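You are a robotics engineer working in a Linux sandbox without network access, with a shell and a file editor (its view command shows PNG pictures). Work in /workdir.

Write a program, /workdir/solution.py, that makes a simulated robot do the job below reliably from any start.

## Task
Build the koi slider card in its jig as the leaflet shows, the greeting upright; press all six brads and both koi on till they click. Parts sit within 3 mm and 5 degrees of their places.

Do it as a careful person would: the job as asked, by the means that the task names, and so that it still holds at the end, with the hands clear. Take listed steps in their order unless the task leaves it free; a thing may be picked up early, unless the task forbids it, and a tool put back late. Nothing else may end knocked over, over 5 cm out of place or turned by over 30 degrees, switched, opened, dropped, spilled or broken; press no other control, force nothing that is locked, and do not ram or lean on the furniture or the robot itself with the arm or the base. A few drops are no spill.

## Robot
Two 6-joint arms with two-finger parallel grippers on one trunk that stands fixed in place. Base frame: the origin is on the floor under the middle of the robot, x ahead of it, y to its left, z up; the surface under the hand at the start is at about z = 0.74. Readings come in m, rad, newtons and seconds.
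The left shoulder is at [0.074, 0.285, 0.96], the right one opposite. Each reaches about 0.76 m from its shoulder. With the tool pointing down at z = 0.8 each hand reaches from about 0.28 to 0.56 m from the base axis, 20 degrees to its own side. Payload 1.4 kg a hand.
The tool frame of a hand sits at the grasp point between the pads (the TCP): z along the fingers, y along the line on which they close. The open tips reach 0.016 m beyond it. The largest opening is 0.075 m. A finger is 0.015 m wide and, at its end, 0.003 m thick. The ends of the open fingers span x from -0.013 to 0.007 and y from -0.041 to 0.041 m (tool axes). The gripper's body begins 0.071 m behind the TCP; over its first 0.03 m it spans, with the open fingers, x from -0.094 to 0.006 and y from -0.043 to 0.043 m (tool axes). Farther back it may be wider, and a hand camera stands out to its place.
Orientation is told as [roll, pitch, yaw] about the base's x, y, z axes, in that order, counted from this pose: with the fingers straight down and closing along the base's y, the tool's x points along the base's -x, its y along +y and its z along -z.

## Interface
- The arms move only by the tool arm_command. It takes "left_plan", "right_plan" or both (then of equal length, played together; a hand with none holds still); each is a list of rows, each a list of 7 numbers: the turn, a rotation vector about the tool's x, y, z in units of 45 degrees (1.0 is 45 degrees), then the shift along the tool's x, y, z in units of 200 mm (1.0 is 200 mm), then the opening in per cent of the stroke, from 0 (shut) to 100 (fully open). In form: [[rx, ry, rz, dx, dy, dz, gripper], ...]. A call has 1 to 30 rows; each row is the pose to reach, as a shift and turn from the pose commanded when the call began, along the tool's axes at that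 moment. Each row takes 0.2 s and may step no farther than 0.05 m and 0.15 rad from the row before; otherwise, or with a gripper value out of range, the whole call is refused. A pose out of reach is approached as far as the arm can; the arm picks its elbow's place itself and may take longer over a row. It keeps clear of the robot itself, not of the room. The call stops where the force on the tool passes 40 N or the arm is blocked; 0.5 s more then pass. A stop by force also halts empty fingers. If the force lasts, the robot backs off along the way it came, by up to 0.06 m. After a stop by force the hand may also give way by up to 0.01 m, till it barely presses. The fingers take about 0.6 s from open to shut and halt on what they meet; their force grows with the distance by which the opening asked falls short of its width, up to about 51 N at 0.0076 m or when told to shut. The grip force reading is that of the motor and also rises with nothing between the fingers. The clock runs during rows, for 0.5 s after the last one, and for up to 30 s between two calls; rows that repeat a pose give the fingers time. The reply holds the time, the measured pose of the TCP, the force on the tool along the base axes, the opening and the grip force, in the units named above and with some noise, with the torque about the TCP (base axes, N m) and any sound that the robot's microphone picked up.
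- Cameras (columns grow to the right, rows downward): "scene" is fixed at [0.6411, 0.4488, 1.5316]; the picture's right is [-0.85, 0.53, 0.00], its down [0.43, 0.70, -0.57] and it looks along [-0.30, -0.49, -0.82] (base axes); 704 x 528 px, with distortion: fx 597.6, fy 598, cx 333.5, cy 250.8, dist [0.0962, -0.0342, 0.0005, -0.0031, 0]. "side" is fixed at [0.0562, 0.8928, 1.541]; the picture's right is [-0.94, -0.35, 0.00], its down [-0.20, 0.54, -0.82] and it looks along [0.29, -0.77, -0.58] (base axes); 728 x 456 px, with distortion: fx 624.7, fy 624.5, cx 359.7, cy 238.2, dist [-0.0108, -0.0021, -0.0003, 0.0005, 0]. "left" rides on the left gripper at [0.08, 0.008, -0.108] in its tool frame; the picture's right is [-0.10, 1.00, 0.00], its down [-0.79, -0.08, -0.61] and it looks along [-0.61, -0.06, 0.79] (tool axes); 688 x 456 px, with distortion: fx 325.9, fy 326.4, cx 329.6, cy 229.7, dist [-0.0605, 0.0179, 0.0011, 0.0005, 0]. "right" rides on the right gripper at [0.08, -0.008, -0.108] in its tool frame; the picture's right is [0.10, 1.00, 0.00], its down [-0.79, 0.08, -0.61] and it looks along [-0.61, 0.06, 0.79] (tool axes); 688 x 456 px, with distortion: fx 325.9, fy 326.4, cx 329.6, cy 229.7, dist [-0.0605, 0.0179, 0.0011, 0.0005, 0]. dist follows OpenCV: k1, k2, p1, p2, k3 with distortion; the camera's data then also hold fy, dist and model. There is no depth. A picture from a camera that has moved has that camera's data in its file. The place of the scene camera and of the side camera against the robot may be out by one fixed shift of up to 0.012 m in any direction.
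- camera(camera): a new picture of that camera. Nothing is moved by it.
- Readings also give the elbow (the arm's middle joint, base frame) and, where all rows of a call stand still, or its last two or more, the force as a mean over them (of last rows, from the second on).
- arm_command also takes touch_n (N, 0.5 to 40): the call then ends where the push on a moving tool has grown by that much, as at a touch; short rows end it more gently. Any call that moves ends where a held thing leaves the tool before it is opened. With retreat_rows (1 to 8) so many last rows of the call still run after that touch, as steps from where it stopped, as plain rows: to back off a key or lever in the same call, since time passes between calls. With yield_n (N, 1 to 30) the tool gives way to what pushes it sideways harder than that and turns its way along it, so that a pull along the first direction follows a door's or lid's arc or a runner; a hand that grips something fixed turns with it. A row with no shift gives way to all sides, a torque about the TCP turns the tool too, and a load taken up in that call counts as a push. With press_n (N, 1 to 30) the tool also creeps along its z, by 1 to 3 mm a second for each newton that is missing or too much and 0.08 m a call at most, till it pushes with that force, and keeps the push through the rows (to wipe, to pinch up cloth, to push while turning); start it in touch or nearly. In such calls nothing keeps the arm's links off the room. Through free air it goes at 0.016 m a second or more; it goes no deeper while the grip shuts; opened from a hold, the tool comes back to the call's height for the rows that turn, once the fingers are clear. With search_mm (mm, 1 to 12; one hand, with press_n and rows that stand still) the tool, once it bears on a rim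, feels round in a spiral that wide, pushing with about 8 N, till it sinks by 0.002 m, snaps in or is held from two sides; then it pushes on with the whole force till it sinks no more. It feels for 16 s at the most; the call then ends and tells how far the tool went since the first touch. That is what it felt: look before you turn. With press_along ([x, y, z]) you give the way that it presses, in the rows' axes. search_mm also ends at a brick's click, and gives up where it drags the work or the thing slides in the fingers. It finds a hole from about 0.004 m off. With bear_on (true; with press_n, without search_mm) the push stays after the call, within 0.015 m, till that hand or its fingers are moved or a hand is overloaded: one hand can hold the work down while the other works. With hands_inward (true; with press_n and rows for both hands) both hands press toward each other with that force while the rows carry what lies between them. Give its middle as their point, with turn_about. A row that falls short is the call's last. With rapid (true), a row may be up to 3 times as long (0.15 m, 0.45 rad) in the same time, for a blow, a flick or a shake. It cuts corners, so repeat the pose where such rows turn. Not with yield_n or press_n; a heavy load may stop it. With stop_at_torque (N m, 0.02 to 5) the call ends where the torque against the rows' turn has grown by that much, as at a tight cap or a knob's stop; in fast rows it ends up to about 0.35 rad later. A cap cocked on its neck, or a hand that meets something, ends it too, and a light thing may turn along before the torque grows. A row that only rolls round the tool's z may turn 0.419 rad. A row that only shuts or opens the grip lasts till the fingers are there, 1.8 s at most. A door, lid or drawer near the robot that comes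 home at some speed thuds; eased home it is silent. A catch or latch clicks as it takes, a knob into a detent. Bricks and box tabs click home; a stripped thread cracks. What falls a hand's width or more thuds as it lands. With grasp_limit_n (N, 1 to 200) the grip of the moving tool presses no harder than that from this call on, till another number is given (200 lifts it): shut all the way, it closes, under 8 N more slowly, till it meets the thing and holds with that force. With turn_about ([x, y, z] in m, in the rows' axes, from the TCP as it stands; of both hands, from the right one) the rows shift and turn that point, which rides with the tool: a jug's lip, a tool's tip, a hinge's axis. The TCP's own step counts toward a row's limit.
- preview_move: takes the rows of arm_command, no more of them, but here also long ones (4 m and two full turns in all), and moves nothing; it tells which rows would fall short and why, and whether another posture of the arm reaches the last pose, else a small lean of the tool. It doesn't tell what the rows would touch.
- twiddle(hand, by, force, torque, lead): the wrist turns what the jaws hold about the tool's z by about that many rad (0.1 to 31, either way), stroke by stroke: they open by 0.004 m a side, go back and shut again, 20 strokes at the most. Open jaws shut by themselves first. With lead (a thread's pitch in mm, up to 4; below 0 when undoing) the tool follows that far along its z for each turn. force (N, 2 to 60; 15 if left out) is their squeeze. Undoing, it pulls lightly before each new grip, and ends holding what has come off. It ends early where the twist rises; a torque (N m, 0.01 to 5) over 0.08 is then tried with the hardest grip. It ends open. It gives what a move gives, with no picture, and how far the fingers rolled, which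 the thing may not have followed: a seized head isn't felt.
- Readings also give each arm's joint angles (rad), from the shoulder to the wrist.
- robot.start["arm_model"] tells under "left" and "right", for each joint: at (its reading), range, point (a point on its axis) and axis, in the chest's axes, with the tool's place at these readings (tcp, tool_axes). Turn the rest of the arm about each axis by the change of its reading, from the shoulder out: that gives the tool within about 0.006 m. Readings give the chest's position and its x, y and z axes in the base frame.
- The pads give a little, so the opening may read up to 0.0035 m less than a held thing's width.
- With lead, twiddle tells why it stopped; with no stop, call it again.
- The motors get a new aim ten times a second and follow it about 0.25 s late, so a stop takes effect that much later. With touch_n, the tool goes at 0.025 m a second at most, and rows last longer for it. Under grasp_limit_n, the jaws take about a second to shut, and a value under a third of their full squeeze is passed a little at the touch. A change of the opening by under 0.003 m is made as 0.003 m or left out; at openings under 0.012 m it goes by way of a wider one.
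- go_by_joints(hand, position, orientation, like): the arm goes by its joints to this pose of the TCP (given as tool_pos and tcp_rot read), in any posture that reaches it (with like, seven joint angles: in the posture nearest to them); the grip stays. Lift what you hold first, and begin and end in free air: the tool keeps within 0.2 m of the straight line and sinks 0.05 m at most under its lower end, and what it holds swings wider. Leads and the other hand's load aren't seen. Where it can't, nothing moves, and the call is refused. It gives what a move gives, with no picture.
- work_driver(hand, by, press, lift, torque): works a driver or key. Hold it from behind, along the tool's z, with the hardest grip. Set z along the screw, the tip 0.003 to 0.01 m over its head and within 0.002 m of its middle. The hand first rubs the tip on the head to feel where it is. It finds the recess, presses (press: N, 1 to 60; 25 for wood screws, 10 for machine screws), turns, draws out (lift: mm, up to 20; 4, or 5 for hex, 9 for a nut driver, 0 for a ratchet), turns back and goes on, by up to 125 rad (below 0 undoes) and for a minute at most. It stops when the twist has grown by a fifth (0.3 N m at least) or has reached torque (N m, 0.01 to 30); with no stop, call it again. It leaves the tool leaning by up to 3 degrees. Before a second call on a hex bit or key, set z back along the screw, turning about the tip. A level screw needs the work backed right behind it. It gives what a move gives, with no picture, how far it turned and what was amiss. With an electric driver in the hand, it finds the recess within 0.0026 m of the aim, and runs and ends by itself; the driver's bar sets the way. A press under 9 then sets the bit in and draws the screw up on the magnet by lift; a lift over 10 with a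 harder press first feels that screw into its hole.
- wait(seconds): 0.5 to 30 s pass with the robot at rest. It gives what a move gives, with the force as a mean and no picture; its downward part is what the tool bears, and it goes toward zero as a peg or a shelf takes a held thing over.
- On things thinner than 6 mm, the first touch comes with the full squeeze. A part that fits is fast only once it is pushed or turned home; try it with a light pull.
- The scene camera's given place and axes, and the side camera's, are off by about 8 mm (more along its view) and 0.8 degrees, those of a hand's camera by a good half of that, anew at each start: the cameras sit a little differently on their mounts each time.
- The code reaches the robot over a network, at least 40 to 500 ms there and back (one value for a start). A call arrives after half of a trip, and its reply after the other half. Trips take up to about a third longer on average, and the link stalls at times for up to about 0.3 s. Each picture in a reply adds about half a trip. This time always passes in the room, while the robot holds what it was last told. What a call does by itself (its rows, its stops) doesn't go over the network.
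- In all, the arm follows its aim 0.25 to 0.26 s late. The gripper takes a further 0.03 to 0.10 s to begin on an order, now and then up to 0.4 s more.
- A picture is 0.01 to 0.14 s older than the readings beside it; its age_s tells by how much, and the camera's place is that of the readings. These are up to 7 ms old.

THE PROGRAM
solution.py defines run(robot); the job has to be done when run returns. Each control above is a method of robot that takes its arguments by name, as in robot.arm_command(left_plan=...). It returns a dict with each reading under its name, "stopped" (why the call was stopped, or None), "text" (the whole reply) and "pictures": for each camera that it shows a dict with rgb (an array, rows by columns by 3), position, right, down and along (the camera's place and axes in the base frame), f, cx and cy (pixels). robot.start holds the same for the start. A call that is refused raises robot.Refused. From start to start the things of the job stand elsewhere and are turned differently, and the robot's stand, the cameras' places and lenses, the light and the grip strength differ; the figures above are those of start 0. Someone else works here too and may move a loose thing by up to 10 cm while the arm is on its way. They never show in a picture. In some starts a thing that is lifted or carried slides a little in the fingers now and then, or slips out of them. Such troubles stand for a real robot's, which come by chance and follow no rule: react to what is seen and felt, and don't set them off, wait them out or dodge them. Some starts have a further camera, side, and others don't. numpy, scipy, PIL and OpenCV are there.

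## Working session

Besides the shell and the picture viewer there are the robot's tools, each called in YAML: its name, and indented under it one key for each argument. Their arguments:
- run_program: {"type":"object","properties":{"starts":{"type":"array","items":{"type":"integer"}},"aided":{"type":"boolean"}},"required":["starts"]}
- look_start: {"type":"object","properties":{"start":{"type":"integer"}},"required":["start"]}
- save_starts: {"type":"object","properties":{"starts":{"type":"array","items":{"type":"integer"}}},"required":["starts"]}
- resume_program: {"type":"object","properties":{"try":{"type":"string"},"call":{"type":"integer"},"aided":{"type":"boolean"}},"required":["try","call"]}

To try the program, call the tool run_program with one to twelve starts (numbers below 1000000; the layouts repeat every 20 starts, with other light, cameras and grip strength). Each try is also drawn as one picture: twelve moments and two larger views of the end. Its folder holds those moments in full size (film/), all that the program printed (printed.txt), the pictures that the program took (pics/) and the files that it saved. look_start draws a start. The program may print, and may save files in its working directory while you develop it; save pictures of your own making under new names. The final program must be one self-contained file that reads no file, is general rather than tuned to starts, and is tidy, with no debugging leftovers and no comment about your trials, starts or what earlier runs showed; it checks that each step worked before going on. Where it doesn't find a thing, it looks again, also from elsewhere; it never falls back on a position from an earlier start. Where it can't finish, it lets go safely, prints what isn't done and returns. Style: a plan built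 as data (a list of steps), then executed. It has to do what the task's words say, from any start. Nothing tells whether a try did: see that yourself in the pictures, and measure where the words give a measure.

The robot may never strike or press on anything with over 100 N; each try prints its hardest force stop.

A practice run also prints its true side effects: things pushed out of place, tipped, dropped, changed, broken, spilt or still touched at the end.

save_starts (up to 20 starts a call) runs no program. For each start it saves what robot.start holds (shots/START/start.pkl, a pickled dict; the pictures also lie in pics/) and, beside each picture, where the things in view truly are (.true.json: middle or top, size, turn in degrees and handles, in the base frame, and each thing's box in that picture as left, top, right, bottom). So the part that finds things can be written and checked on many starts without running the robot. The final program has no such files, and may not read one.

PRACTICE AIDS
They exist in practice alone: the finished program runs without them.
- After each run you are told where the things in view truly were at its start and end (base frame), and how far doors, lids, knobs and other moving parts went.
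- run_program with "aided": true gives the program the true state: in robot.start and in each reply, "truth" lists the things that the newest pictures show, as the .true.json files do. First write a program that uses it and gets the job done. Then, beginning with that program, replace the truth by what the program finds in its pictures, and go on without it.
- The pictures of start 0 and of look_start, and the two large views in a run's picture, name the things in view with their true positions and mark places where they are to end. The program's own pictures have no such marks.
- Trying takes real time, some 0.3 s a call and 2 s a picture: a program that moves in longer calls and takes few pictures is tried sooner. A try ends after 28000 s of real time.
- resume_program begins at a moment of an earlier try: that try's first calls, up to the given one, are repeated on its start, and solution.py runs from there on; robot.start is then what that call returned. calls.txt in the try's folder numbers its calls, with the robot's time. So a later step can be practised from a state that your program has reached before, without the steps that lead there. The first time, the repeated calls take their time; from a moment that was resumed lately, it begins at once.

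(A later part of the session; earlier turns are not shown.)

```bash
cd /workdir/src && cat c_view.py
```

```text
# ---------------------------------------------------------------- pictures

def colour_gap(a, b):
    """How far apart two colours are, squared; brightness counts for less than hue."""
    d = np.log(a + 12) - np.log(b + 12)
    mean = d.mean(-1)
    return ((d - mean[..., None]) ** 2).sum(-1) / 0.16 ** 2 + (mean / 0.5) ** 2


def warmth(colours):
    """Gold mirrors its surroundings and lies in its own shadow: only this ratio sets it off."""
    return np.log((colours[..., 0] + 4) / (colours[..., 2] + 4))


def stencil(solids, names, yaw, grain, half):
    """A turned shape from above: each cell holds the number of its colour among the names."""
    cells = np.zeros((2 * half + 1,) * 2, np.uint8)
    for corners, colour in sorted(solids, key=lambda solid: solid[0][:, 2].max()):
        if colour in names:
            flat = (put(frame(vector=(0, 0, yaw)), corners)[:, :2] / grain + half) * 16
            cv2.fillConvexPoly(cells, cv2.convexHull(flat.astype(np.int32)), names.index(colour) + 1, shift=4)
    return cells


@dataclass
class Fit:
    pose: np.ndarray
    information: np.ndarray
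    seen: int
    support: float


class View:
    """A picture, freed of distortion, with its camera's pose in the board's frame."""
    MARGIN, NEAR = 20, 15

    def __init__(self, picture):
        self.focal = np.array([picture['f'], picture.get('fy', picture['f'])])
        self.centre = np.array([picture['cx'], picture['cy']]) + self.MARGIN
        lens = np.diag([*self.focal, 1.0])
        ideal = lens.copy()
        lens[:2, 2], ideal[:2, 2] = self.centre - self.MARGIN, self.centre
        rows, columns = picture['rgb'].shape[:2]
        u, v = cv2.initUndistortRectifyMap(
            lens, np.array(picture.get('dist', [0] * 5), float), None, ideal,
            (columns + 2 * self.MARGIN, rows + 2 * self.MARGIN), cv2.CV_32FC1)
        smooth = cv2.GaussianBlur(picture['rgb'].astype(np.float32), (0, 0), 0.7)
        self.image = cv2.remap(smooth, u, v, cv2.INTER_CUBIC, borderMode=cv2.BORDER_REPLICATE).clip(0)
        self.hidden = (u < 1) | (v < 1) | (u > columns - 2) | (v > rows - 2)
        self.pose = frame(np.array(picture['position']) * 1000, Rotation.from_matrix(
            np.array([picture['right'], picture['down'], picture['along']]).T).as_rotvec())

    def pixels(self, local):
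        return local[..., :2] / np.maximum(local[..., 2:], 1) * self.focal + self.centre

    def project(self, points):
        return self.pixels(put(inv(self.pose), points))

    def sample(self, layer, pixels, mode=cv2.INTER_NEAREST):
        pixels = pixels.astype(np.float32)
        return cv2.remap(layer, pixels[..., 0], pixels[..., 1], mode, borderMode=cv2.BORDER_REPLICATE)

    def outline(self, local):
        """The corners on the outline of a convex solid, all in the camera's frame."""
        front = local[:, 2] > self.NEAR
        if not front.any():
            return local[:0]
        if not front.all():
            a, b = local[front][:, None], local[~front][None]
            cut = a + (b - a) * (a[..., 2:] - self.NEAR) / (a[..., 2:] - b[..., 2:])
            local = np.vstack([local[front], cut.reshape(-1, 3)])
        return local[cv2.convexHull(self.pixels(local).astype(np.float32), returnPoints=False)[:, 0]]

    def draw(self, things):
        """The number of the solid that each pixel should show, and these solids, lowest first."""
        solids = [(put(thing.pose, corners), colour, thing)
                  for thing in things for corners, colour in thing.solids]
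        solids.sort(key=lambda solid: solid[0][:, 2].max())
        numbers, drawn, to_camera = np.zeros(self.hidden.shape, np.uint8), [], inv(self.pose)
        for corners, colour, thing in solids:
            outline = self.outline(put(to_camera, corners))
            if len(outline) > 2:
                drawn.append((outline, colour, thing))
                cv2.fillConvexPoly(numbers, (self.pixels(outline) * 16).astype(np.int32), len(drawn), shift=4)
        colours = np.array([COLOURS['any']] + [COLOURS[solid[1]] for solid in drawn], np.float32)
        return numbers, drawn, colours

    def hide(self, thing):
        self.hidden |= cv2.dilate(self.draw([thing])[0], np.ones((5, 5))) > 0

    def balance(self, things):
        """Scales the colours so that the board has its known colour."""
        numbers, _, colours = self.draw(things)
        wood = (colours == COLOURS['wood']).all(1)[numbers] & ~self.hidden
        if wood.sum() > 3000:
            self.image *= np.float32(COLOURS['wood']) / np.median(self.image[wood], 0)

    def edges(self, things, wanted):
        """Points on the visible outlines of the wanted things, their normals and the colours within and without."""
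        numbers, drawn, colours = self.draw(things)
        points, normals, own = [np.zeros((0, 3))], [np.zeros((0, 2))], []
        for number, (a, _, thing) in enumerate(drawn, 1):
            if thing in wanted:
                b = np.roll(a, -1, 0)
                length = norm(b - a, axis=1)
                counts = length / np.clip(length / 8, 1 if len(wanted) == 1 else 2, 5)
                ends = np.cumsum(counts)
                at = np.arange(0.5, ends[-1])
                k = np.searchsorted(ends, at)
                points.append(b[k] - (b - a)[k] * ((ends[k] - at) / counts[k])[:, None])
                along = (self.pixels(b) - self.pixels(a))[k]
                normals.append(along[:, ::-1] * (1, -1) / norm(along, axis=1)[:, None])
                own += [number] * len(k)
        points, normals, own = np.vstack(points), np.vstack(normals), np.array(own, int)
        if not len(own):
            return points, normals, points, points
        probes = self.pixels(points)[:, None] + normals[:, None] * np.array([-3, -1.5, 2, 3.5])[:, None]
        there = self.sample(numbers, probes)
        inner, outer = colours[own], colours[there[:, 2]]
        plain = there[:, 2] == there[:, 3]
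        keep = ((there[:, 0] == own) & (there[:, 1] == own) & (there[:, 2:].max(1) < own)
                & (plain | (len(wanted) == 1)) & (colour_gap(inner, outer) > 1.5) & (norm(points, axis=1) < 520)
                & ~self.sample(self.hidden.view(np.uint8), probes).any(1))
        outer[~plain] = COLOURS['any']
        return put(self.pose, points[keep]), normals[keep], inner[keep], outer[keep]

    def seek(self, pixels, normals, inner, outer, reach):
        """How far along its normal each edge lies in the picture; nan where there is none."""
        along = np.arange(-reach - 3, reach + 3.01, 0.5)
        profile = self.sample(self.image, pixels[:, None] + normals[:, None] * along[:, None],
                              cv2.INTER_CUBIC).clip(0)
        unit = inner / norm(inner, axis=1)[:, None]
        hue = outer - unit * (outer * unit).sum(1)[:, None]
        by_hue = (norm(hue, axis=1) > 25) & (np.minimum(inner.sum(1), outer.sum(1)) > 200)
        shadowed = profile[:, abs(along - 1) < 3].sum(2).min(1) < 0.55 * np.minimum(inner.sum(1), outer.sum(1))
        hue -= 0.2 * unit * (norm(hue, axis=1) * shadowed)[:, None]
        way = np.where(by_hue[:, None], hue, outer - inner)
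        change, along = (profile[:, 2:] - profile[:, :-2])[:, 4:-4], along[5:-5]
        known = [(side != COLOURS['any']).any(1)[:, None] for side in (inner, outer)]
        slope = np.where(known[0] & known[1], np.einsum('ijk,ik->ij', change, way / (norm(way, axis=1)[:, None] + 1e-6)),
                         norm(change, axis=2))
        unlike = (colour_gap(profile[:, :-10], inner[:, None]) * known[0]
                  + colour_gap(profile[:, 10:], outer[:, None]) * known[1])
        gold = (inner == COLOURS['gold']).all(1)
        warm = warmth(profile[gold]).clip(None, 1.45)
        slope[gold] = 60 * (warm[:, :-2] - warm[:, 2:])[:, 4:-4]
        unlike[gold] = 40 * ((1.1 - warm[:, :-10]).clip(0) ** 2 + (warm[:, 10:] - 0.9).clip(0) ** 2)
        score = slope * np.exp(-0.15 * unlike - 0.5 * (along / reach) ** 2)
        peak = (slope[:, 1:-1] >= slope[:, :-2]) & (slope[:, 1:-1] > slope[:, 2:])
        k, i = (score[:, 1:-1] * peak).argmax(1) + 1, np.arange(len(pixels))
        before, at, after = slope[i, k - 1], slope[i, k], slope[i, k + 1]
        offset = along[k] + 0.25 * (before - after) / np.minimum(before - 2 * at + after, -1e-6)
        return np.where(peak[i, k - 1] & (score[i, k] > 2), offset, np.nan)

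    def fit(self, things, wanted, mover, doubt, reaches, prior=None):
        """Moves the mover (a thing or this view) till the wanted things' edges match the picture."""
        prior = mover.pose if prior is None else prior
        weight, sign = inv(doubt), -1 if mover is self else 1
        fit = Fit(mover.pose, np.zeros((6, 6)), 0, 0.0)
        for reach in reaches:
            points, normals, inner, outer = self.edges(things, wanted)
            if len(points) < 6:
                return Fit(mover.pose, np.zeros((6, 6)), len(points), 0.0)
            pixels = self.project(points)
            offset = self.seek(pixels, normals, inner, outer, reach)
            found = ~np.isnan(offset)
            normals, goal = normals[found], (pixels + normals * offset[:, None])[found]
            own = put(inv(mover.pose), points[found])
            for scale in np.geomspace(reach / 2, max(reach / 6, 0.5), 5):
                where = points[found] if mover is self else put(mover.pose, own)
                local = put(inv(self.pose), where)
                error = ((self.pixels(local) - goal) * normals).sum(1)
                flat = normals * self.focal / local[:, 2:]
                slope = np.c_[flat, -(flat * local[:, :2]).sum(1) / local[:, 2]] @ self.pose[:3, :3].T
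                slope = sign * np.c_[slope, np.cross(where - mover.pose[:3, 3], slope)]
                trust = 1 / (1 + (error / scale) ** 2) / (2 * scale) ** 2
                # Blur may swell or shrink an outline as a whole; that tells nothing of the pose.
                weighted = (slope - trust @ slope / (trust.sum() + 3)).T * trust
                information = weighted @ slope
                step = np.linalg.solve(information + weight, weight @ gap(mover.pose, prior) - weighted @ error)
                mover.pose = moved(mover.pose, step)
            fit = Fit(mover.pose, information, len(points), (np.abs(error) < 1.2).sum() / len(points))
        return fit

    def brads(self, known):
        """Yields each patch of gold that is the size of a brad and none of the known things: its place and outline."""
        gold = cv2.morphologyEx(np.uint8(warmth(self.image) > 1), cv2.MORPH_OPEN, np.ones((3, 3)))
        numbers, drawn, _ = self.draw(known)
        explained = np.array([False] + [thing.kind in ('brad', 'koi') for _, _, thing in drawn])[numbers]
        _, _, sizes, middles = cv2.connectedComponentsWithStats(gold)
        for middle in middles[1:][sizes[1:, 4] > 40]:
            ray = self.pose[:3, :3] @ (*(middle - self.centre) / self.focal, 1)
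            depth = -self.pose[2, 3] / ray[2]
            if 50 < depth < 400 and not explained[int(middle[1]), int(middle[0])]:
                outline = self.tangents(middle, depth / self.focal[0])
                if outline:
                    yield self.pose[:3, 3] + depth * ray, outline

    def tangents(self, middle, grain):
        """Planes that touch the patch of gold round this pixel: their normals, offsets and weights; or None."""
        grid = np.arange(-14, 14.1, 0.2)
        pixels = middle + np.stack(np.meshgrid(grid, grid), -1) / grain
        gold = warmth(self.sample(self.image, pixels, cv2.INTER_CUBIC).clip(0)) > 1
        labels = cv2.connectedComponents(np.uint8(gold))[1]
        blob = gold & (labels == np.bincount(labels[45:-45, 45:-45].ravel(), gold[45:-45, 45:-45].ravel()).argmax())
        unclear = self.sample(self.hidden.view(np.uint8), pixels) > 0
        unclear[[0, -1]] = unclear[:, [0, -1]] = True
        if not 80 < blob.sum() * 0.2 ** 2 < 380 or unclear[cv2.dilate(np.uint8(blob), np.ones((7, 7))) > 0].any():
            return None
        ways = ring(1)
        rays = (pixels[blob][(pixels[blob] @ ways.T).argmax(0)] - self.centre) / self.focal
        normals = np.c_[ways, -(rays * ways).sum(1)] @ self.pose[:3, :3].T
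        normals /= norm(normals, axis=1)[:, None]
        doubt = (0.7 * grain) ** 2 * np.eye(24) + 0.5 ** 2 * normals @ normals.T + grain ** 2
        return normals, normals @ self.pose[:3, 3], inv(np.linalg.cholesky(doubt))

    def plan_view(self, area, height, grain):
        """A grid on a level plane: its x and y, its pixels, their colours and which are in sight."""
        xs, ys = (np.arange(low, high, grain) for low, high in area)
        pixels = self.project(np.stack(np.broadcast_arrays(xs, ys[:, None], height), -1))
        return (xs, ys, pixels, self.sample(self.image, pixels, cv2.INTER_LINEAR),
                self.sample(self.hidden.view(np.uint8), pixels) == 0)

    def find_card(self, area, yaws):
        """How well and where the bare card matches best, whatever the light."""
        def hues(colours):
            logs = np.log(np.float32(colours) + 12)
            return logs - 0.7 * logs.mean(-1, keepdims=True)
        xs, ys, _, seen, visible = self.plan_view(area, CARD_TOP, 3)
        seen[~visible] = np.median(seen[visible], 0) if visible.any() else 0
        names, half, hits = ['white', 'mint', 'teal', 'blue', 'amber'], 42, []
        palette = hues([COLOURS[name] for name in ['wood'] + names])
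        for yaw in yaws:
            score = cv2.matchTemplate(hues(seen), palette[stencil(card(), names, yaw, 3, half)], cv2.TM_CCOEFF_NORMED)
            _, best, _, (i, j) = cv2.minMaxLoc(score * visible[half:-half, half:-half])
            hits.append((best, frame((xs[i + half], ys[j + half], 0), (0, 0, yaw))))
        return max(hits, key=lambda hit: hit[0])

    def spot(self, solids, known, height, area, yaws, grain):
        """Poses at which a level shape explains the picture better than the known things, best first."""
        corners = np.vstack([corners for corners, _ in solids])
        xs, ys, pixels, seen, visible = self.plan_view(area, height + corners[:, 2].mean(), grain)
        numbers, _, colours = self.draw(known)
        expected = colours[self.sample(numbers, pixels)]
        unexplained = np.minimum(colour_gap(seen, expected), 8)
        names = list(dict.fromkeys(colour for _, colour in solids if colour not in ('any', 'shade', 'peach')))
        evidence = []
        for colour in np.float32([COLOURS[name] for name in names]):
            gain = unexplained - np.minimum(colour_gap(seen, colour), 8)
            evidence.append(np.clip(gain / np.clip(colour_gap(expected, colour), 1.5, 5), -1, 1) * visible)
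        half, scores = int((norm(corners[:, :2], axis=1).max() + 8) / grain), []
        for yaw in yaws:
            shape = stencil(solids, names, yaw, grain, half)
            inner, outer = (cv2.dilate(shape, np.ones((2 * int(mm / grain) + 1,) * 2)) > 0 for mm in (3, 7))
            around = np.float32(outer & ~inner)
            score = -cv2.filter2D(evidence[0].clip(0), -1, around / around.sum())
            for number, layer in enumerate(evidence, 1):
                score += cv2.filter2D(layer, -1, np.float32(shape == number) / np.count_nonzero(shape))
            scores.append(score)
        best, which = np.max(scores, 0), np.argmax(scores, 0)
        peaks = np.argwhere((best == cv2.dilate(best, np.ones((int(14 / grain),) * 2))) & (best > 0.25))
        return [frame((xs[i], ys[j], height), (0, 0, yaws[which[j, i]]))
                for j, i in sorted(peaks, key=lambda peak: -best[tuple(peak)])[:10]]
```

```bash
cd /workdir/src && cat d_arm.py
```

```text
# ---------------------------------------------------------------- arms

DOWN = np.diag([-1.0, 1.0, -1.0, 1.0])
STROKE = 75


class Trouble(Exception):
    """A step did not go as planned."""


def tool_pose(place, yaw=0.0, lean=0.0, roll=0.0):
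    """Fingers down; lean turns about their closing line (camera down if above 0), roll across it."""
    return frame(place, (0, 0, yaw)) @ frame(vector=(roll, 0, 0)) @ frame(vector=(0, -lean, 0)) @ DOWN


class Arm:
    """One arm: learns from its camera where its tool truly is, and moves the tool there."""
    # How far the arm may differ from its model: joint zeros, sag under load, stand, tool mount.
    FAULTS = np.r_[[0.03] * 6, [0.01] * 6, 25, 25, 8, 0.03, 0.03, 0.05, [2] * 3, [0.01] * 3]
    SCATTER = spread([0.4] * 3, [0.0018] * 3)
    LINK_WEIGHTS = np.array([0, 12, 10, 4.5, 4, 7]) / 1000
    STIFFNESS = np.array([80, 80, 80, 10, 10, 10]) * 1000

    def __init__(self, robot, side):
        self.robot, self.side, self.reply = robot, side, robot.start
        model = robot.start['arm_model'][side]
        chest = frame(np.array(robot.start['chest position']) * 1000,
                      Rotation.from_matrix(np.array(robot.start['chest axes']).T).as_rotvec())
        self.joints = [i for i, (low, high) in enumerate(model['range']) if high > low]
        self.zero, self.limits, axes, points = (
            np.array(model[key])[self.joints] for key in ('at', 'range', 'axis', 'point'))
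        self.limits = self.limits + (0.03, -0.03)
        self.limits[2, 0] = 0.38
        self.axes = axes / norm(axes, axis=1)[:, None] @ chest[:3, :3].T
        self.points = put(chest, points * 1000)
        self.tool_at_zero = chest @ frame(np.array(model['tcp']) * 1000,
                                          Rotation.from_matrix(np.array(model['tool_axes']).T).as_rotvec())
        self.stand, self.local = frame((0, 0, -TABLE_HEIGHT - BOARD_THICK)), np.eye(4)
        self.faults, self.fault_doubt, self.records = np.zeros(24), np.eye(24), []
        self.nominal_eye = inv(self.reading) @ View(robot.start['pictures'][side]).pose
        self.eye, self.eyes = self.nominal_eye, []
        self.command, self.opening = self.reading, self.width
        self.sounds, self.failures = '', []

    # Readings

    @property
    def reading(self):
        return frame(np.array(self.reply[self.side + '_tool_pos']) * 1000,
                     Rotation.from_euler('xyz', self.reply[self.side + '_tcp_rot']).as_rotvec()) @ DOWN

    @property
    def width(self):
        return self.reply[self.side + '_width'] * 1000

    @property
    def push(self):
        return self.reply[self.side + '_force'][2]

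    @property
    def angles(self):
        rough = np.array(self.reply[self.side + '_joint angles'])[self.joints]
        return self.solve(self.reading[None], rough, self.nominal)[0][0]

    @property
    def tool(self):
        return self.true(self.angles[None])[0][0]

    @property
    def base(self):
        stand = (self.faults * self.FAULTS)[12:18]
        return frame(stand[:3], stand[3:]) @ self.stand

    def ledge(self):
        return Thing('ledge', LEDGE, self.base)

    def hand(self):
        return Thing('hand', fingers(self.width) + BODY, self.tool)

    # Kinematics, each for a batch of postures

    def nominal(self, angles):
        """The tool's pose and the joints' axes and points, as the robot reckons them."""
        pose, axes, points = np.eye(4), [], []
        for axis, point, angle in zip(self.axes, self.points, (angles - self.zero).T):
            link = np.tile(np.eye(4), (len(angles), 1, 1))
            link[:, :3, :3] = turn(angle[:, None] * axis)
            link[:, :3, 3] = point - link[:, :3, :3] @ point
            pose = pose @ link
            axes.append(pose[:, :3, :3] @ axis)
            points.append(pose[:, :3, :3] @ point + pose[:, :3, 3])
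        return pose @ self.tool_at_zero, np.stack(axes, 1), np.stack(points, 1)

    def modelled(self, angles, faults):
        """The same in the board's frame, for an arm with these faults."""
        zeros, sag, stand, mount = (faults * self.FAULTS).reshape(4, 6)
        tool, axes, points = self.nominal(angles)
        middles = (points + np.concatenate([points[:, 1:], tool[:, None, :3, 3]], 1)) / 2
        levers = np.cross(middles[:, None] - points[:, :, None], (0, 0, -1))
        loads = np.einsum('njkc,njc,jk->nj', levers, axes, np.triu(np.ones((6, 6))) * self.LINK_WEIGHTS)
        tool, axes, points = self.nominal(angles + zeros + sag * loads)
        stand = frame(stand[:3], stand[3:]) @ self.stand
        return stand @ tool @ frame(mount[:3], mount[3:]), axes @ stand[:3, :3].T, put(stand, points)

    def true(self, angles):
        tool, axes, points = self.modelled(angles, self.faults)
        return self.local @ tool, axes, points

    def solve(self, goals, start, model, margin=0.0):
        """The joint angles for these tool poses, and which of the poses they reach."""
        angles, scale = np.broadcast_to(start, (len(goals), 6)), np.array([1, 1, 1, 200, 200, 200])
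        low, high = (self.limits + (margin, -margin)).T
        for _ in range(25):
            tool, axes, points = model(angles)
            error = gap(tool, goals) * scale
            slope = np.concatenate([np.cross(axes, tool[:, None, :3, 3] - points), axes], 2) * scale
            for _ in range(2):
                step = np.linalg.solve(slope @ slope.transpose(0, 2, 1) + 10 * np.eye(6), slope @ error[..., None])[..., 0]
                slope[(angles <= low) & (step < 0) | (angles >= high) & (step > 0)] = 0
            before, angles = angles, np.clip(
                angles + step / np.maximum(1, np.abs(step).max(1, keepdims=True) / 0.3), low, high)
            if np.abs(angles - before).max() < 1e-5:
                break
        return angles, norm(error, axis=1) < 0.1

    def leeway(self, tools):
        """How far the gripper's body and fingertips stay ahead of what the robot keeps clear round its trunk."""
        ahead = (inv(self.base) @ tools)[:, 0]
        return np.minimum(ahead @ (-32, 0, -136, 1) - 15 * abs(ahead[:, 1]) - 235,
                          ahead @ (12, 0, 15, 1) - 45 * abs(ahead[:, 1]) - 155)

    def postures(self, goals, margin=0.06):
        """Elbow-up joint angles for true tool poses, and which of the poses are in reach."""
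        goals = np.asarray(goals)
        local = inv(self.stand) @ goals
        away = local[:, :3, 3] - self.points[0]
        bearing = np.arctan2(away[:, 1], away[:, 0])
        roll = (bearing - np.arctan2(local[:, 0, 1] * -1, local[:, 1, 1]) + np.pi) % (2 * np.pi) - np.pi
        start = np.tile([0, 0.7, 1.3, 0.9, np.pi / 2, 0], (len(goals), 1))
        start[:, [0, 5]] = np.c_[bearing, np.clip(roll, -2, 2)] * np.sign(self.axes[0, 2])
        return self.solve(goals, start, self.true, margin)

    # Learning from pictures

    def camera_slopes(self, angles):
        cameras = self.modelled(angles, self.faults)[0] @ self.eye
        slopes = [gap(cameras, self.modelled(angles, self.faults + nudge)[0] @ self.eye) / 1e-3
                  for nudge in np.eye(24) * 1e-3]
        return cameras, np.stack(slopes, 2)

    def camera_doubt(self):
        slope = self.camera_slopes(self.angles[None])[1][0]
        return slope @ self.fault_doubt @ slope.T + self.SCATTER

    def learn(self, fit):
        """Refits the arm's faults to all camera poses found so far, the given one included."""
        weight = fit.information @ inv(np.eye(6) + self.SCATTER @ fit.information)
        self.records.append((self.angles, fit.pose, weight))
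        angles, found, weights = map(np.array, zip(*self.records))
        for _ in range(3 if len(self.records) < 8 else 1):
            cameras, slopes = self.camera_slopes(angles)
            errors = gap(cameras, found)
            misfit = np.einsum('ni,nij,nj->n', errors, weights, errors)
            trust = np.where(np.arange(len(errors)) < len(errors) - 1, 1 / (1 + misfit / 30), 1)
            weighted = slopes.transpose(0, 2, 1) @ weights * trust[:, None, None]
            self.fault_doubt = inv((weighted @ slopes).sum(0) + np.eye(24))
            self.faults = self.faults + self.fault_doubt @ (np.einsum('nij,nj->i', weighted, errors) - self.faults)
        self.local = fit.pose @ inv(self.modelled(angles[-1:], self.faults)[0][0] @ self.eye)

    def picture(self):
        view = View(self.robot.camera(camera=self.side)['pictures'][self.side])
        view.pose = self.tool @ self.eye
        return view

    def sight_fingers(self, view):
        """Refines the camera's place on the hand from the outline of the open fingers."""
        hand, nominal = self.hand(), self.tool @ self.nominal_eye
        tips = Thing('tips', hand.solids[:10], hand.pose)
        hand.solids = hand.solids[10:]
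        fit = view.fit([tips, hand], [tips], view, spread([4.5] * 3, [0.005] * 3), (25, 15, 8, 4, 3), nominal)
        if fit.seen > 80 and fit.support > 0.6:
            self.eyes.append(gap(self.nominal_eye, inv(hand.pose) @ fit.pose))
            self.eye = moved(self.nominal_eye, np.median(self.eyes, 0))
        view.pose = hand.pose @ self.eye

    # Moving

    def play(self, poses, **options):
        """Sends nominal tool poses as rows; a call that is cut short is trouble."""
        for first in range(0, len(poses), 30):
            steps = gap(np.eye(4), inv(self.command) @ np.array(poses[first:first + 30]))
            rows = [[*(step[3:] / (np.pi / 4)), *(step[:3] / 200), 100 * min(self.opening / STROKE, 1)]
                    for step in steps]
            self.reply = self.robot.arm_command(**{self.side + '_plan': np.array(rows).tolist()}, **options)
            self.command = poses[first:first + 30][-1]
            if self.reply['stopped'] or 'out of reach' in self.reply['text']:
                self.command = self.reading
                raise Trouble(f"the {self.side} arm was stopped ({self.reply['stopped'] or 'out of reach'})")

    def glide(self, end, pace, still=1):
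        """Shifts the command straight to a nominal pose, by pace mm a row."""
        step = gap(self.command, end)
        count = int(max(norm(step[:3]) / pace, norm(step[3:]) / 0.12)) + 1
        self.play([moved(self.command, step * (i + 1) / count) for i in range(count)] + [end] * still)

    def aim(self, goal):
        """The nominal pose at which the tool is truly at the goal."""
        angles, reached = self.solve(goal[None], self.angles, self.true)
        if not reached.all():
            raise Trouble(f"out of the {self.side} arm's reach")
        return self.nominal(angles)[0][0]

    def move(self, goal, pace=15):
        self.glide(self.aim(goal), pace)

    def travel(self, goal):
        """Takes the tool to a true pose by way of the joints; its height and tilt change evenly."""
        self.local = np.eye(4)
        (last,), reached = self.postures([goal], 0)
        if not reached.all():
            raise Trouble(f"out of the {self.side} arm's reach")
        share = np.linspace(0, 1, 41)
        angles = self.angles + share[:, None] * (last - self.angles)
        poses = self.true(angles)[0]
        poses[:, 2, 3] = np.interp(share, (0, 1), poses[[0, -1], 2, 3])
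        up = poses[0, 2, :3] + share[:, None] * (poses[-1, 2, :3] - poses[0, 2, :3])
        up = np.einsum('nij,nj->ni', poses[:, :3, :3], up / norm(up, axis=1)[:, None])
        poses[:, :3, :3] = turn(np.cross(up, (0, 0, 1))) @ poses[:, :3, :3]
        leeway = self.leeway(poses)
        wanted = np.minimum(np.minimum(leeway[0] + 200 * share, leeway[-1] + 200 * (1 - share)), 10)
        poses[:, :3, 3] += (wanted - leeway).clip(0)[:, None] * self.stand[:3, 0]
        angles = self.solve(poses, angles, self.true)[0]
        poses = self.nominal(angles)[0]
        steps = gap(poses[:-1], poses[1:])
        rows = np.r_[0, np.cumsum(np.max([norm(steps[:, :3], axis=1) / 40, norm(steps[:, 3:], axis=1) / 0.135,
                                          np.abs(np.diff(angles[:, :3], axis=0)).max(1) / 0.12 + 1e-6], 0))]
        speeds = np.minimum(np.arange(rows[-1] + 2, 0, -1) / 3, 1)
        share, known = np.interp(np.cumsum(speeds) / speeds.sum() * rows[-1], rows, share), share
        offset = gap(poses[0], self.command)
        poses = self.nominal(np.array([np.interp(share, known, joint) for joint in angles.T]).T)[0]
        poses = [moved(pose, (1 - part) * offset) for pose, part in zip(poses, share)]
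        self.play(poses + poses[-1:] * 2)

    def lower(self, goal, step, guided=0.0):
        """Creeps down to a true pose and gives the height that is left where it bears on something.

        It never turns back, so the joints' friction stays the same. It steers out the lag
        except over the last guided mm, where pins lead the way.
        """
        while True:
            miss, lag = gap(self.tool, goal), gap(self.command, self.reading)[2]
            height = -miss[2]
            if height < 0.7 or lag > 13 or lag > 6 and self.push > 4.5:
                return height
            miss *= (0.7, 0.7, 0, 0.5, 0.5, 0.7) if height > guided else np.zeros(6)
            miss[2] = -np.clip(height, 1.2, step)
            self.glide(moved(self.command, gap(self.reading, self.aim(moved(self.tool, miss)))), 4.5, still=2)

    def press(self, point, force):
        """Bears straight down at a point: each joint aims as far ahead as its share of the force asks."""
        angles = self.angles
        _, axes, points = self.true(angles[None])
        torques = -force * np.cross(axes[0], point - points[0])[:, 2]
        self.glide(self.nominal((angles + torques / self.STIFFNESS)[None])[0][0], 8)

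    def grip(self, opening, **options):
        self.opening = opening
        self.play([self.command], **options)
```

```bash
cd /workdir/src && cat e_scene.py
```

```text
# ---------------------------------------------------------------- finding things

@dataclass(frozen=True)
class Kind:
    count: int
    width: float                 # across which it is gripped
    turns: float                 # the turn after which it looks the same; 0 if round
    heights: tuple               # at which it may lie
    tips: tuple                  # how far over its underside the fingertips may end, best first
    offsets: tuple = (0,)        # where along its length it may be gripped
    drop: float = 0.0            # how far over its seat it may be let go

    @property
    def long(self):
        return len(self.offsets) > 1


LOW, RACKED = (0, -BOARD_THICK), (RAIL_TOP, 0, -BOARD_THICK)
ALONG, BESIDE_NOTCH = (0, -22, 22, -32, 32, -45, 45, -60, 60), (-29, 29, -45, 45, -60, 60)
KINDS = {
    'strip': Kind(3, 16, np.pi, RACKED, (-1, 0.8), ALONG, 9),
    'mint band': Kind(1, 42, 2 * np.pi, RACKED, (-1, 0.6), BESIDE_NOTCH, 6.5),
    'teal band': Kind(1, 42, np.pi, RACKED, (-1, 0.6), BESIDE_NOTCH, 6.5),
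    'blue band': Kind(1, 42, 2 * np.pi, RACKED, (-1, 0.6), BESIDE_NOTCH, 6.5),
    'banner': Kind(1, 20, np.pi, RACKED, (-1, 0.6), ALONG, 3.5),
    'lily pad': Kind(2, 33.6, 0, RACKED, (-1, 0.6), drop=3.5),
    'koi': Kind(2, 23.6, 2 * np.pi, (8,) + LOW, (4, 5), (-4,)),
    'slider': Kind(2, 10, 0, LOW, (5.5,)),
    'brad': Kind(6, 14, 0, LOW, (1.5, 3.5, 5)),
}
WORK_AREA = ((BOARD_X[0] - 120, LEAFLET_FOOT), (BOARD_Y[0] - 120, BOARD_Y[1] + 120))
BRAD_MIDDLE = (0, 0, 4.5)
# A brad stands, lies on its head, lies on its side or leans on an edge; each with how unlikely that is.
BRAD_RESTS = [(np.eye(3), 0), (turn((np.pi, 0, 0)), 3)] + [
    (turn((0, 0, yaw)) @ turn((slant, 0, 0)), odds)
    for slant, odds in ((np.pi / 2, 4), (0.7, 8)) for yaw in np.radians(np.arange(0, 360, 10))]
LEVEL = spread(20, 20, 0.3, 0.002, 0.002, 0.3)
# Tool poses from which the left hand looks the board over: x, y, z, yaw, lean. The right mirrors them.
SURVEY = [(-60, 60, 190, 0, 0), (-130, 230, 170, 0, 0.2), (-40, 320, 130, 0, -0.25),
          (-40, 260, 150, 1.57, 0), (-40, 110, 130, 1.57, 0.3), (0, 20, 70, 1.57, -0.3),
          (-40, 90, 130, -1.57, -0.3), (0, -20, 70, -1.57, 0.3), (-150, 60, 70, -0.8, 0), (20, 60, 70, 0, -0.4)]


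def lay_brad(outlines, heights, relief):
    """The misfit and the pose of the resting brad that suits these outlines best."""
    turns, odds = map(np.array, zip(*BRAD_RESTS))
    corners, found = turns @ SHAPES['brad'][0][0].T, []
    slope = np.vstack([weights @ normals for normals, _, weights in outlines])
    misses = np.vstack([weights @ (offsets - (normals @ corners).max(2)).T for normals, offsets, weights in outlines])
    for height in heights:
        z = height - corners[:, 2].min(1)
        rest = misses - slope[:, 2:] * z
        xy = np.linalg.lstsq(slope[:, :2], rest, rcond=None)[0]
        under = relief.at((xy.T + (turns @ BRAD_MIDDLE)[:, :2])[:, None] + ring(4)) - height
        borne = (np.abs(under).min(1) < 1.5) & (under.max(1) < 2.5)
        misfit = ((slope[:, :2] @ xy - rest) ** 2).sum(0) / len(outlines) + odds + 20 * ~borne
        k = misfit.argmin()
        found.append((misfit[k], frame((*xy[:, k], z[k]), Rotation.from_matrix(turns[k]).as_rotvec())))
    return min(found, key=lambda option: option[0])


class Scene:
    """What lies where on the board, as the hands' cameras have shown it."""

    def __init__(self, robot):
        self.robot = robot
        self.arms = [Arm(robot, 'left'), Arm(robot, 'right')]
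        self.jig = Thing('jig', jig(), np.eye(4))
        self.loose, self.built = [], []
        self.held, self.in_hand, self.working, self.located = None, None, None, False

    @property
    def things(self):
        return [self.jig] + self.built + self.loose

    def park(self, arm):
        """Draws the arm in, over its end of the board or in front of its shoulder."""
        sign = 1 if arm.side == 'left' else -1
        aside = sign * put(inv(arm.stand), (0, 380 * sign, 0))[1] if self.located else 0
        self.rise(arm, 110)
        arm.travel(arm.stand @ tool_pose((230, np.clip(aside, 300, 440) * sign, TABLE_HEIGHT + 250)))

    def rise(self, arm, height):
        """Lifts the tool straight up to this height, or as near to it as the arm reaches."""
        tool = arm.tool
        goals = np.array([raised(tool, lift) for lift in np.arange(height - tool[2, 3], 2, -10)])
        if len(goals):
            reached = arm.solve(goals, arm.angles, arm.true)[1]
            if reached.any():
                arm.move(goals[reached][0])

    def use(self, arm):
        if self.working not in (arm, None):
            self.park(self.working)
        self.working = arm

    def find_board(self):
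        """Finds the card roughly; if the first pictures miss it, again with the arms drawn in."""
        pictures = self.robot.start['pictures']
        for _ in range(3):
            hits = []
            for picture in pictures.values():
                view = View(picture)
                view.pose = self.arms[0].stand @ view.pose
                hits.append(view.find_card(((50, 950), (-650, 650)), np.radians(np.arange(-40, 41, 4))))
            score, pose = max(hits, key=lambda hit: hit[0])
            self.located = score > 0.6
            for arm in self.arms:
                if self.located:
                    arm.stand = inv(pose) @ arm.stand
                self.park(arm)
            if self.located:
                return
            pictures = {name: self.robot.camera(camera=name)['pictures'][name] for name in pictures}
        raise Trouble('the base card is not in sight')

    def look(self, arm):
        """Takes a picture with the hand's camera and finds that camera's pose from it."""
        view = arm.picture()
        if arm.width > STROKE - 1 and len(arm.eyes) < 9:
            arm.sight_fingers(view)
        view.hide(arm.hand())
        view.hide(arm.ledge())
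        expected, doubt = view.pose, arm.camera_doubt()
        if not arm.records:
            score, pose = view.find_card(((-220, 220), (-220, 220)), np.radians(np.arange(-12, 13, 2)))
            if score < 0.45:
                return None
            view.pose = inv(pose) @ view.pose
        self.follow_hand(arm)
        view.balance(self.things)
        unsure = 8 * np.sqrt(np.trace(doubt[:3, :3]))
        fit = view.fit(self.things, [self.jig] + self.built, view, doubt,
                       [reach for reach in (25, 15, 9, 5) if reach < unsure] + [4, 3], expected)
        if fit.seen > 30 and fit.support > 0.5:
            arm.learn(fit)
        elif unsure > 20:
            return None
        else:
            view.pose = expected
        self.follow_hand(arm)
        return view

    def follow_hand(self, arm):
        if self.held:
            self.held.pose = arm.tool @ self.in_hand

    def others(self, part):
        return [thing for thing in self.things if thing is not part]

    def fit_part(self, view, part, doubt, reaches):
        if not KINDS[part.kind].turns:
            doubt = doubt * np.outer(*[(1, 1, 1, 1, 1, 0.001)] * 2)
        return view.fit(self.others(part) + [part], [part], part, doubt, reaches)

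    def measure(self, view, part, relief):
        """Fits a level part to the picture at each height where something bears it; keeps the best."""
        start, best = part.pose, Fit(part.pose, np.zeros((6, 6)), 0, 0.0)
        footprint = np.linspace(0, 0.8, 25)[:, None, None] * put(inv(start), part.corners())
        ray = put(start, (0, 0, 3)) - view.pose[:3, 3]
        heights = {*KINDS[part.kind].heights, round(float(relief.at(put(start, footprint)).max()))}
        for height in sorted(heights, key=lambda height: abs(height - start[2, 3])):
            part.pose = moved(start, ray * (height - start[2, 3]) / ray[2])
            fit = self.fit_part(view, part, LEVEL, (12, 6, 3, 3))
            under = relief.at(put(part.pose, footprint))
            borne = np.abs(under - height).min() < 2.5 and under.max() < height + 2.5
            if not borne:
                fit.support *= 0.7
            if fit.support * fit.seen / (fit.seen + 5) >= best.support * best.seen / (best.seen + 5) * 1.05:
                best = fit
            if borne and fit.support > 0.9:
                break
        part.pose = best.pose
        return best

    @staticmethod
    def sure(fit):
        return (fit.seen >= 25 and fit.support > 0.65
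                and np.linalg.eigvalsh(inv(inv(fit.information + inv(LEVEL))[:2, :2]))[0] > 2)

    def missing(self):
        kinds = [thing.kind for thing in self.things]
        return [name for name, kind in KINDS.items() if kinds.count(name) < kind.count]

    def update(self, view):
        """Measures the loose parts anew, forgets those that are gone and adds those not known yet."""
        sighted = self.update_brads(view)
        for part in [part for part in self.loose if part not in sighted + [self.held]]:
            seen, before = len(view.edges(self.things, [part])[0]), part.pose
            if seen >= max(25, 0.5 * part.seen):
                if part.kind == 'brad':
                    fit = self.fit_part(view, part, LEVEL, (6, 3))
                else:
                    fit = self.measure(view, part, Relief(self.others(part)))
                if part.kind != 'brad' and self.sure(fit):
                    part.seen = fit.seen
                else:
                    part.pose = before
                    if fit.support < 0.4 and seen >= 35:
                        self.loose.remove(part)
        for name in self.missing():
            if name != 'brad':
                self.discover(view, name)

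    def update_brads(self, view):
        """Gives each outline of a brad to the known brad that it suits, or to a new one; returns these brads."""
        brads = [part for part in self.loose if part.kind == 'brad' and part is not self.held]
        rest = [thing for thing in self.things if thing not in brads]
        relief, sighted = Relief(rest), []
        for place, outline in view.brads(rest):
            near = [brad for brad in brads if norm(brad.pose[:2, 3] - place[:2]) < 30 and brad not in sighted]
            heights = {*LOW, *relief.at(place + np.c_[ring(8), np.zeros(24)])}
            options = [(*lay_brad(brad.outlines[-7:] + [outline], heights, relief), brad) for brad in near]
            misfit, pose, brad = min(options, key=lambda option: option[0], default=(np.inf, None, None))
            if misfit > 45:
                (misfit, pose), brad = lay_brad([outline], heights, relief), Thing('brad', SHAPES['brad'], None)
            inside = all(low < at < high for at, (low, high) in zip(pose[:2, 3], WORK_AREA))
            if misfit < 45 and inside:
                brad.pose = pose
                brad.outlines.append(outline)
                sighted.append(brad)
        for brad in sighted:
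            if brad not in brads:
                self.loose = [part for part in self.loose if part in sighted or part not in brads
                              or norm(gap(part.pose, brad.pose)[:2]) > 11] + [brad]
        return sighted

    def discover(self, view, name):
        kind = KINDS[name]
        grain, step = (2.5, 5) if kind.long else (1.5, 15)
        yaws = np.arange(-kind.turns / 2, kind.turns / 2 + 0.01, np.radians(step))
        for pose in view.spot(SHAPES[name], self.things, kind.heights[0], WORK_AREA, yaws, grain):
            part = Thing(name, SHAPES[name], pose)
            fit = self.measure(view, part, Relief(self.things))
            if self.sure(fit) and name in self.missing() and not any(
                    other.kind == name and norm(view.project(other.pose[:3, 3]) - view.project(part.pose[:3, 3])) < 14
                    for other in self.things):
                part.seen = fit.seen
                self.loose.append(part)

    def viewpoint(self, arm, x, y, z, yaw, lean):
        """The survey's pose, drawn in towards the shoulder as far as the arm needs."""
        sign = 1 if arm.side == 'left' else -1
        pose = tool_pose((x, y * sign, z), yaw * sign, lean)
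        inward = (put(arm.stand, arm.points[0] + (230, 0, 0)) - pose[:3, 3]) * (1, 1, 0)
        goals = [moved(pose, inward * share) for share in np.linspace(0, 1, 11)]
        reached = arm.postures(goals)[1]
        return goals[reached.argmax()] if reached.any() else None

    def views_of(self, point):
        """Yields pictures of a point from up to three sides."""
        yaws = np.radians(np.arange(-180, 180, 30))
        relief, points = Relief(self.things + [self.arms[0].ledge()], 5), hand_points(STROKE)
        choices = []
        for arm, lean in itertools.product(self.arms, (0, -0.5, 0.5)):
            tools = aloft([tool_pose(point, yaw, lean) for yaw in yaws], points, 60)
            tools[:, :2, 3] -= tools[:, :2, 2] * ((tools[:, 2, 3] - point[2]) / -tools[:, 2, 2])[:, None]
            costs = posture_costs(arm, tools, relief.room(tools, np.vstack([points, SIGHT])) > 3)
            choices += [(cost + 2 * (arm is not self.working), yaw, arm, tool)
                        for cost, yaw, tool in zip(costs, yaws, tools) if cost < np.inf]
        for _ in range(3):
            if choices:
                _, yaw, arm, tool = min(choices, key=lambda choice: choice[0])
                choices = [choice for choice in choices if choice[2] is arm and choice[3] is not tool]
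                choices = [(cost + 2 * max(np.cos(other - yaw), 0), other, arm, tool) for cost, other, _, tool in choices]
                self.use(arm)
                self.rise(arm, 60)
                arm.opening = STROKE
                arm.travel(tool)
                view = self.look(arm)
                if view:
                    yield view

    def look_around(self, point):
        for view in self.views_of(point):
            self.update(view)

    def survey(self, sought=None):
        """Looks the whole board over, or only till no part of the sought kind is missing."""
        for arm in sorted(self.arms, key=lambda arm: arm is not self.working):
            self.use(arm)
            self.rise(arm, 70)
            arm.opening = STROKE
            for station in SURVEY:
                goal = self.viewpoint(arm, *station)
                if goal is not None:
                    arm.travel(goal)
                    view = self.look(arm)
                    if view and len(arm.records) > 1:
                        self.update(view)
                        if sought and sought not in self.missing():
                            return
```

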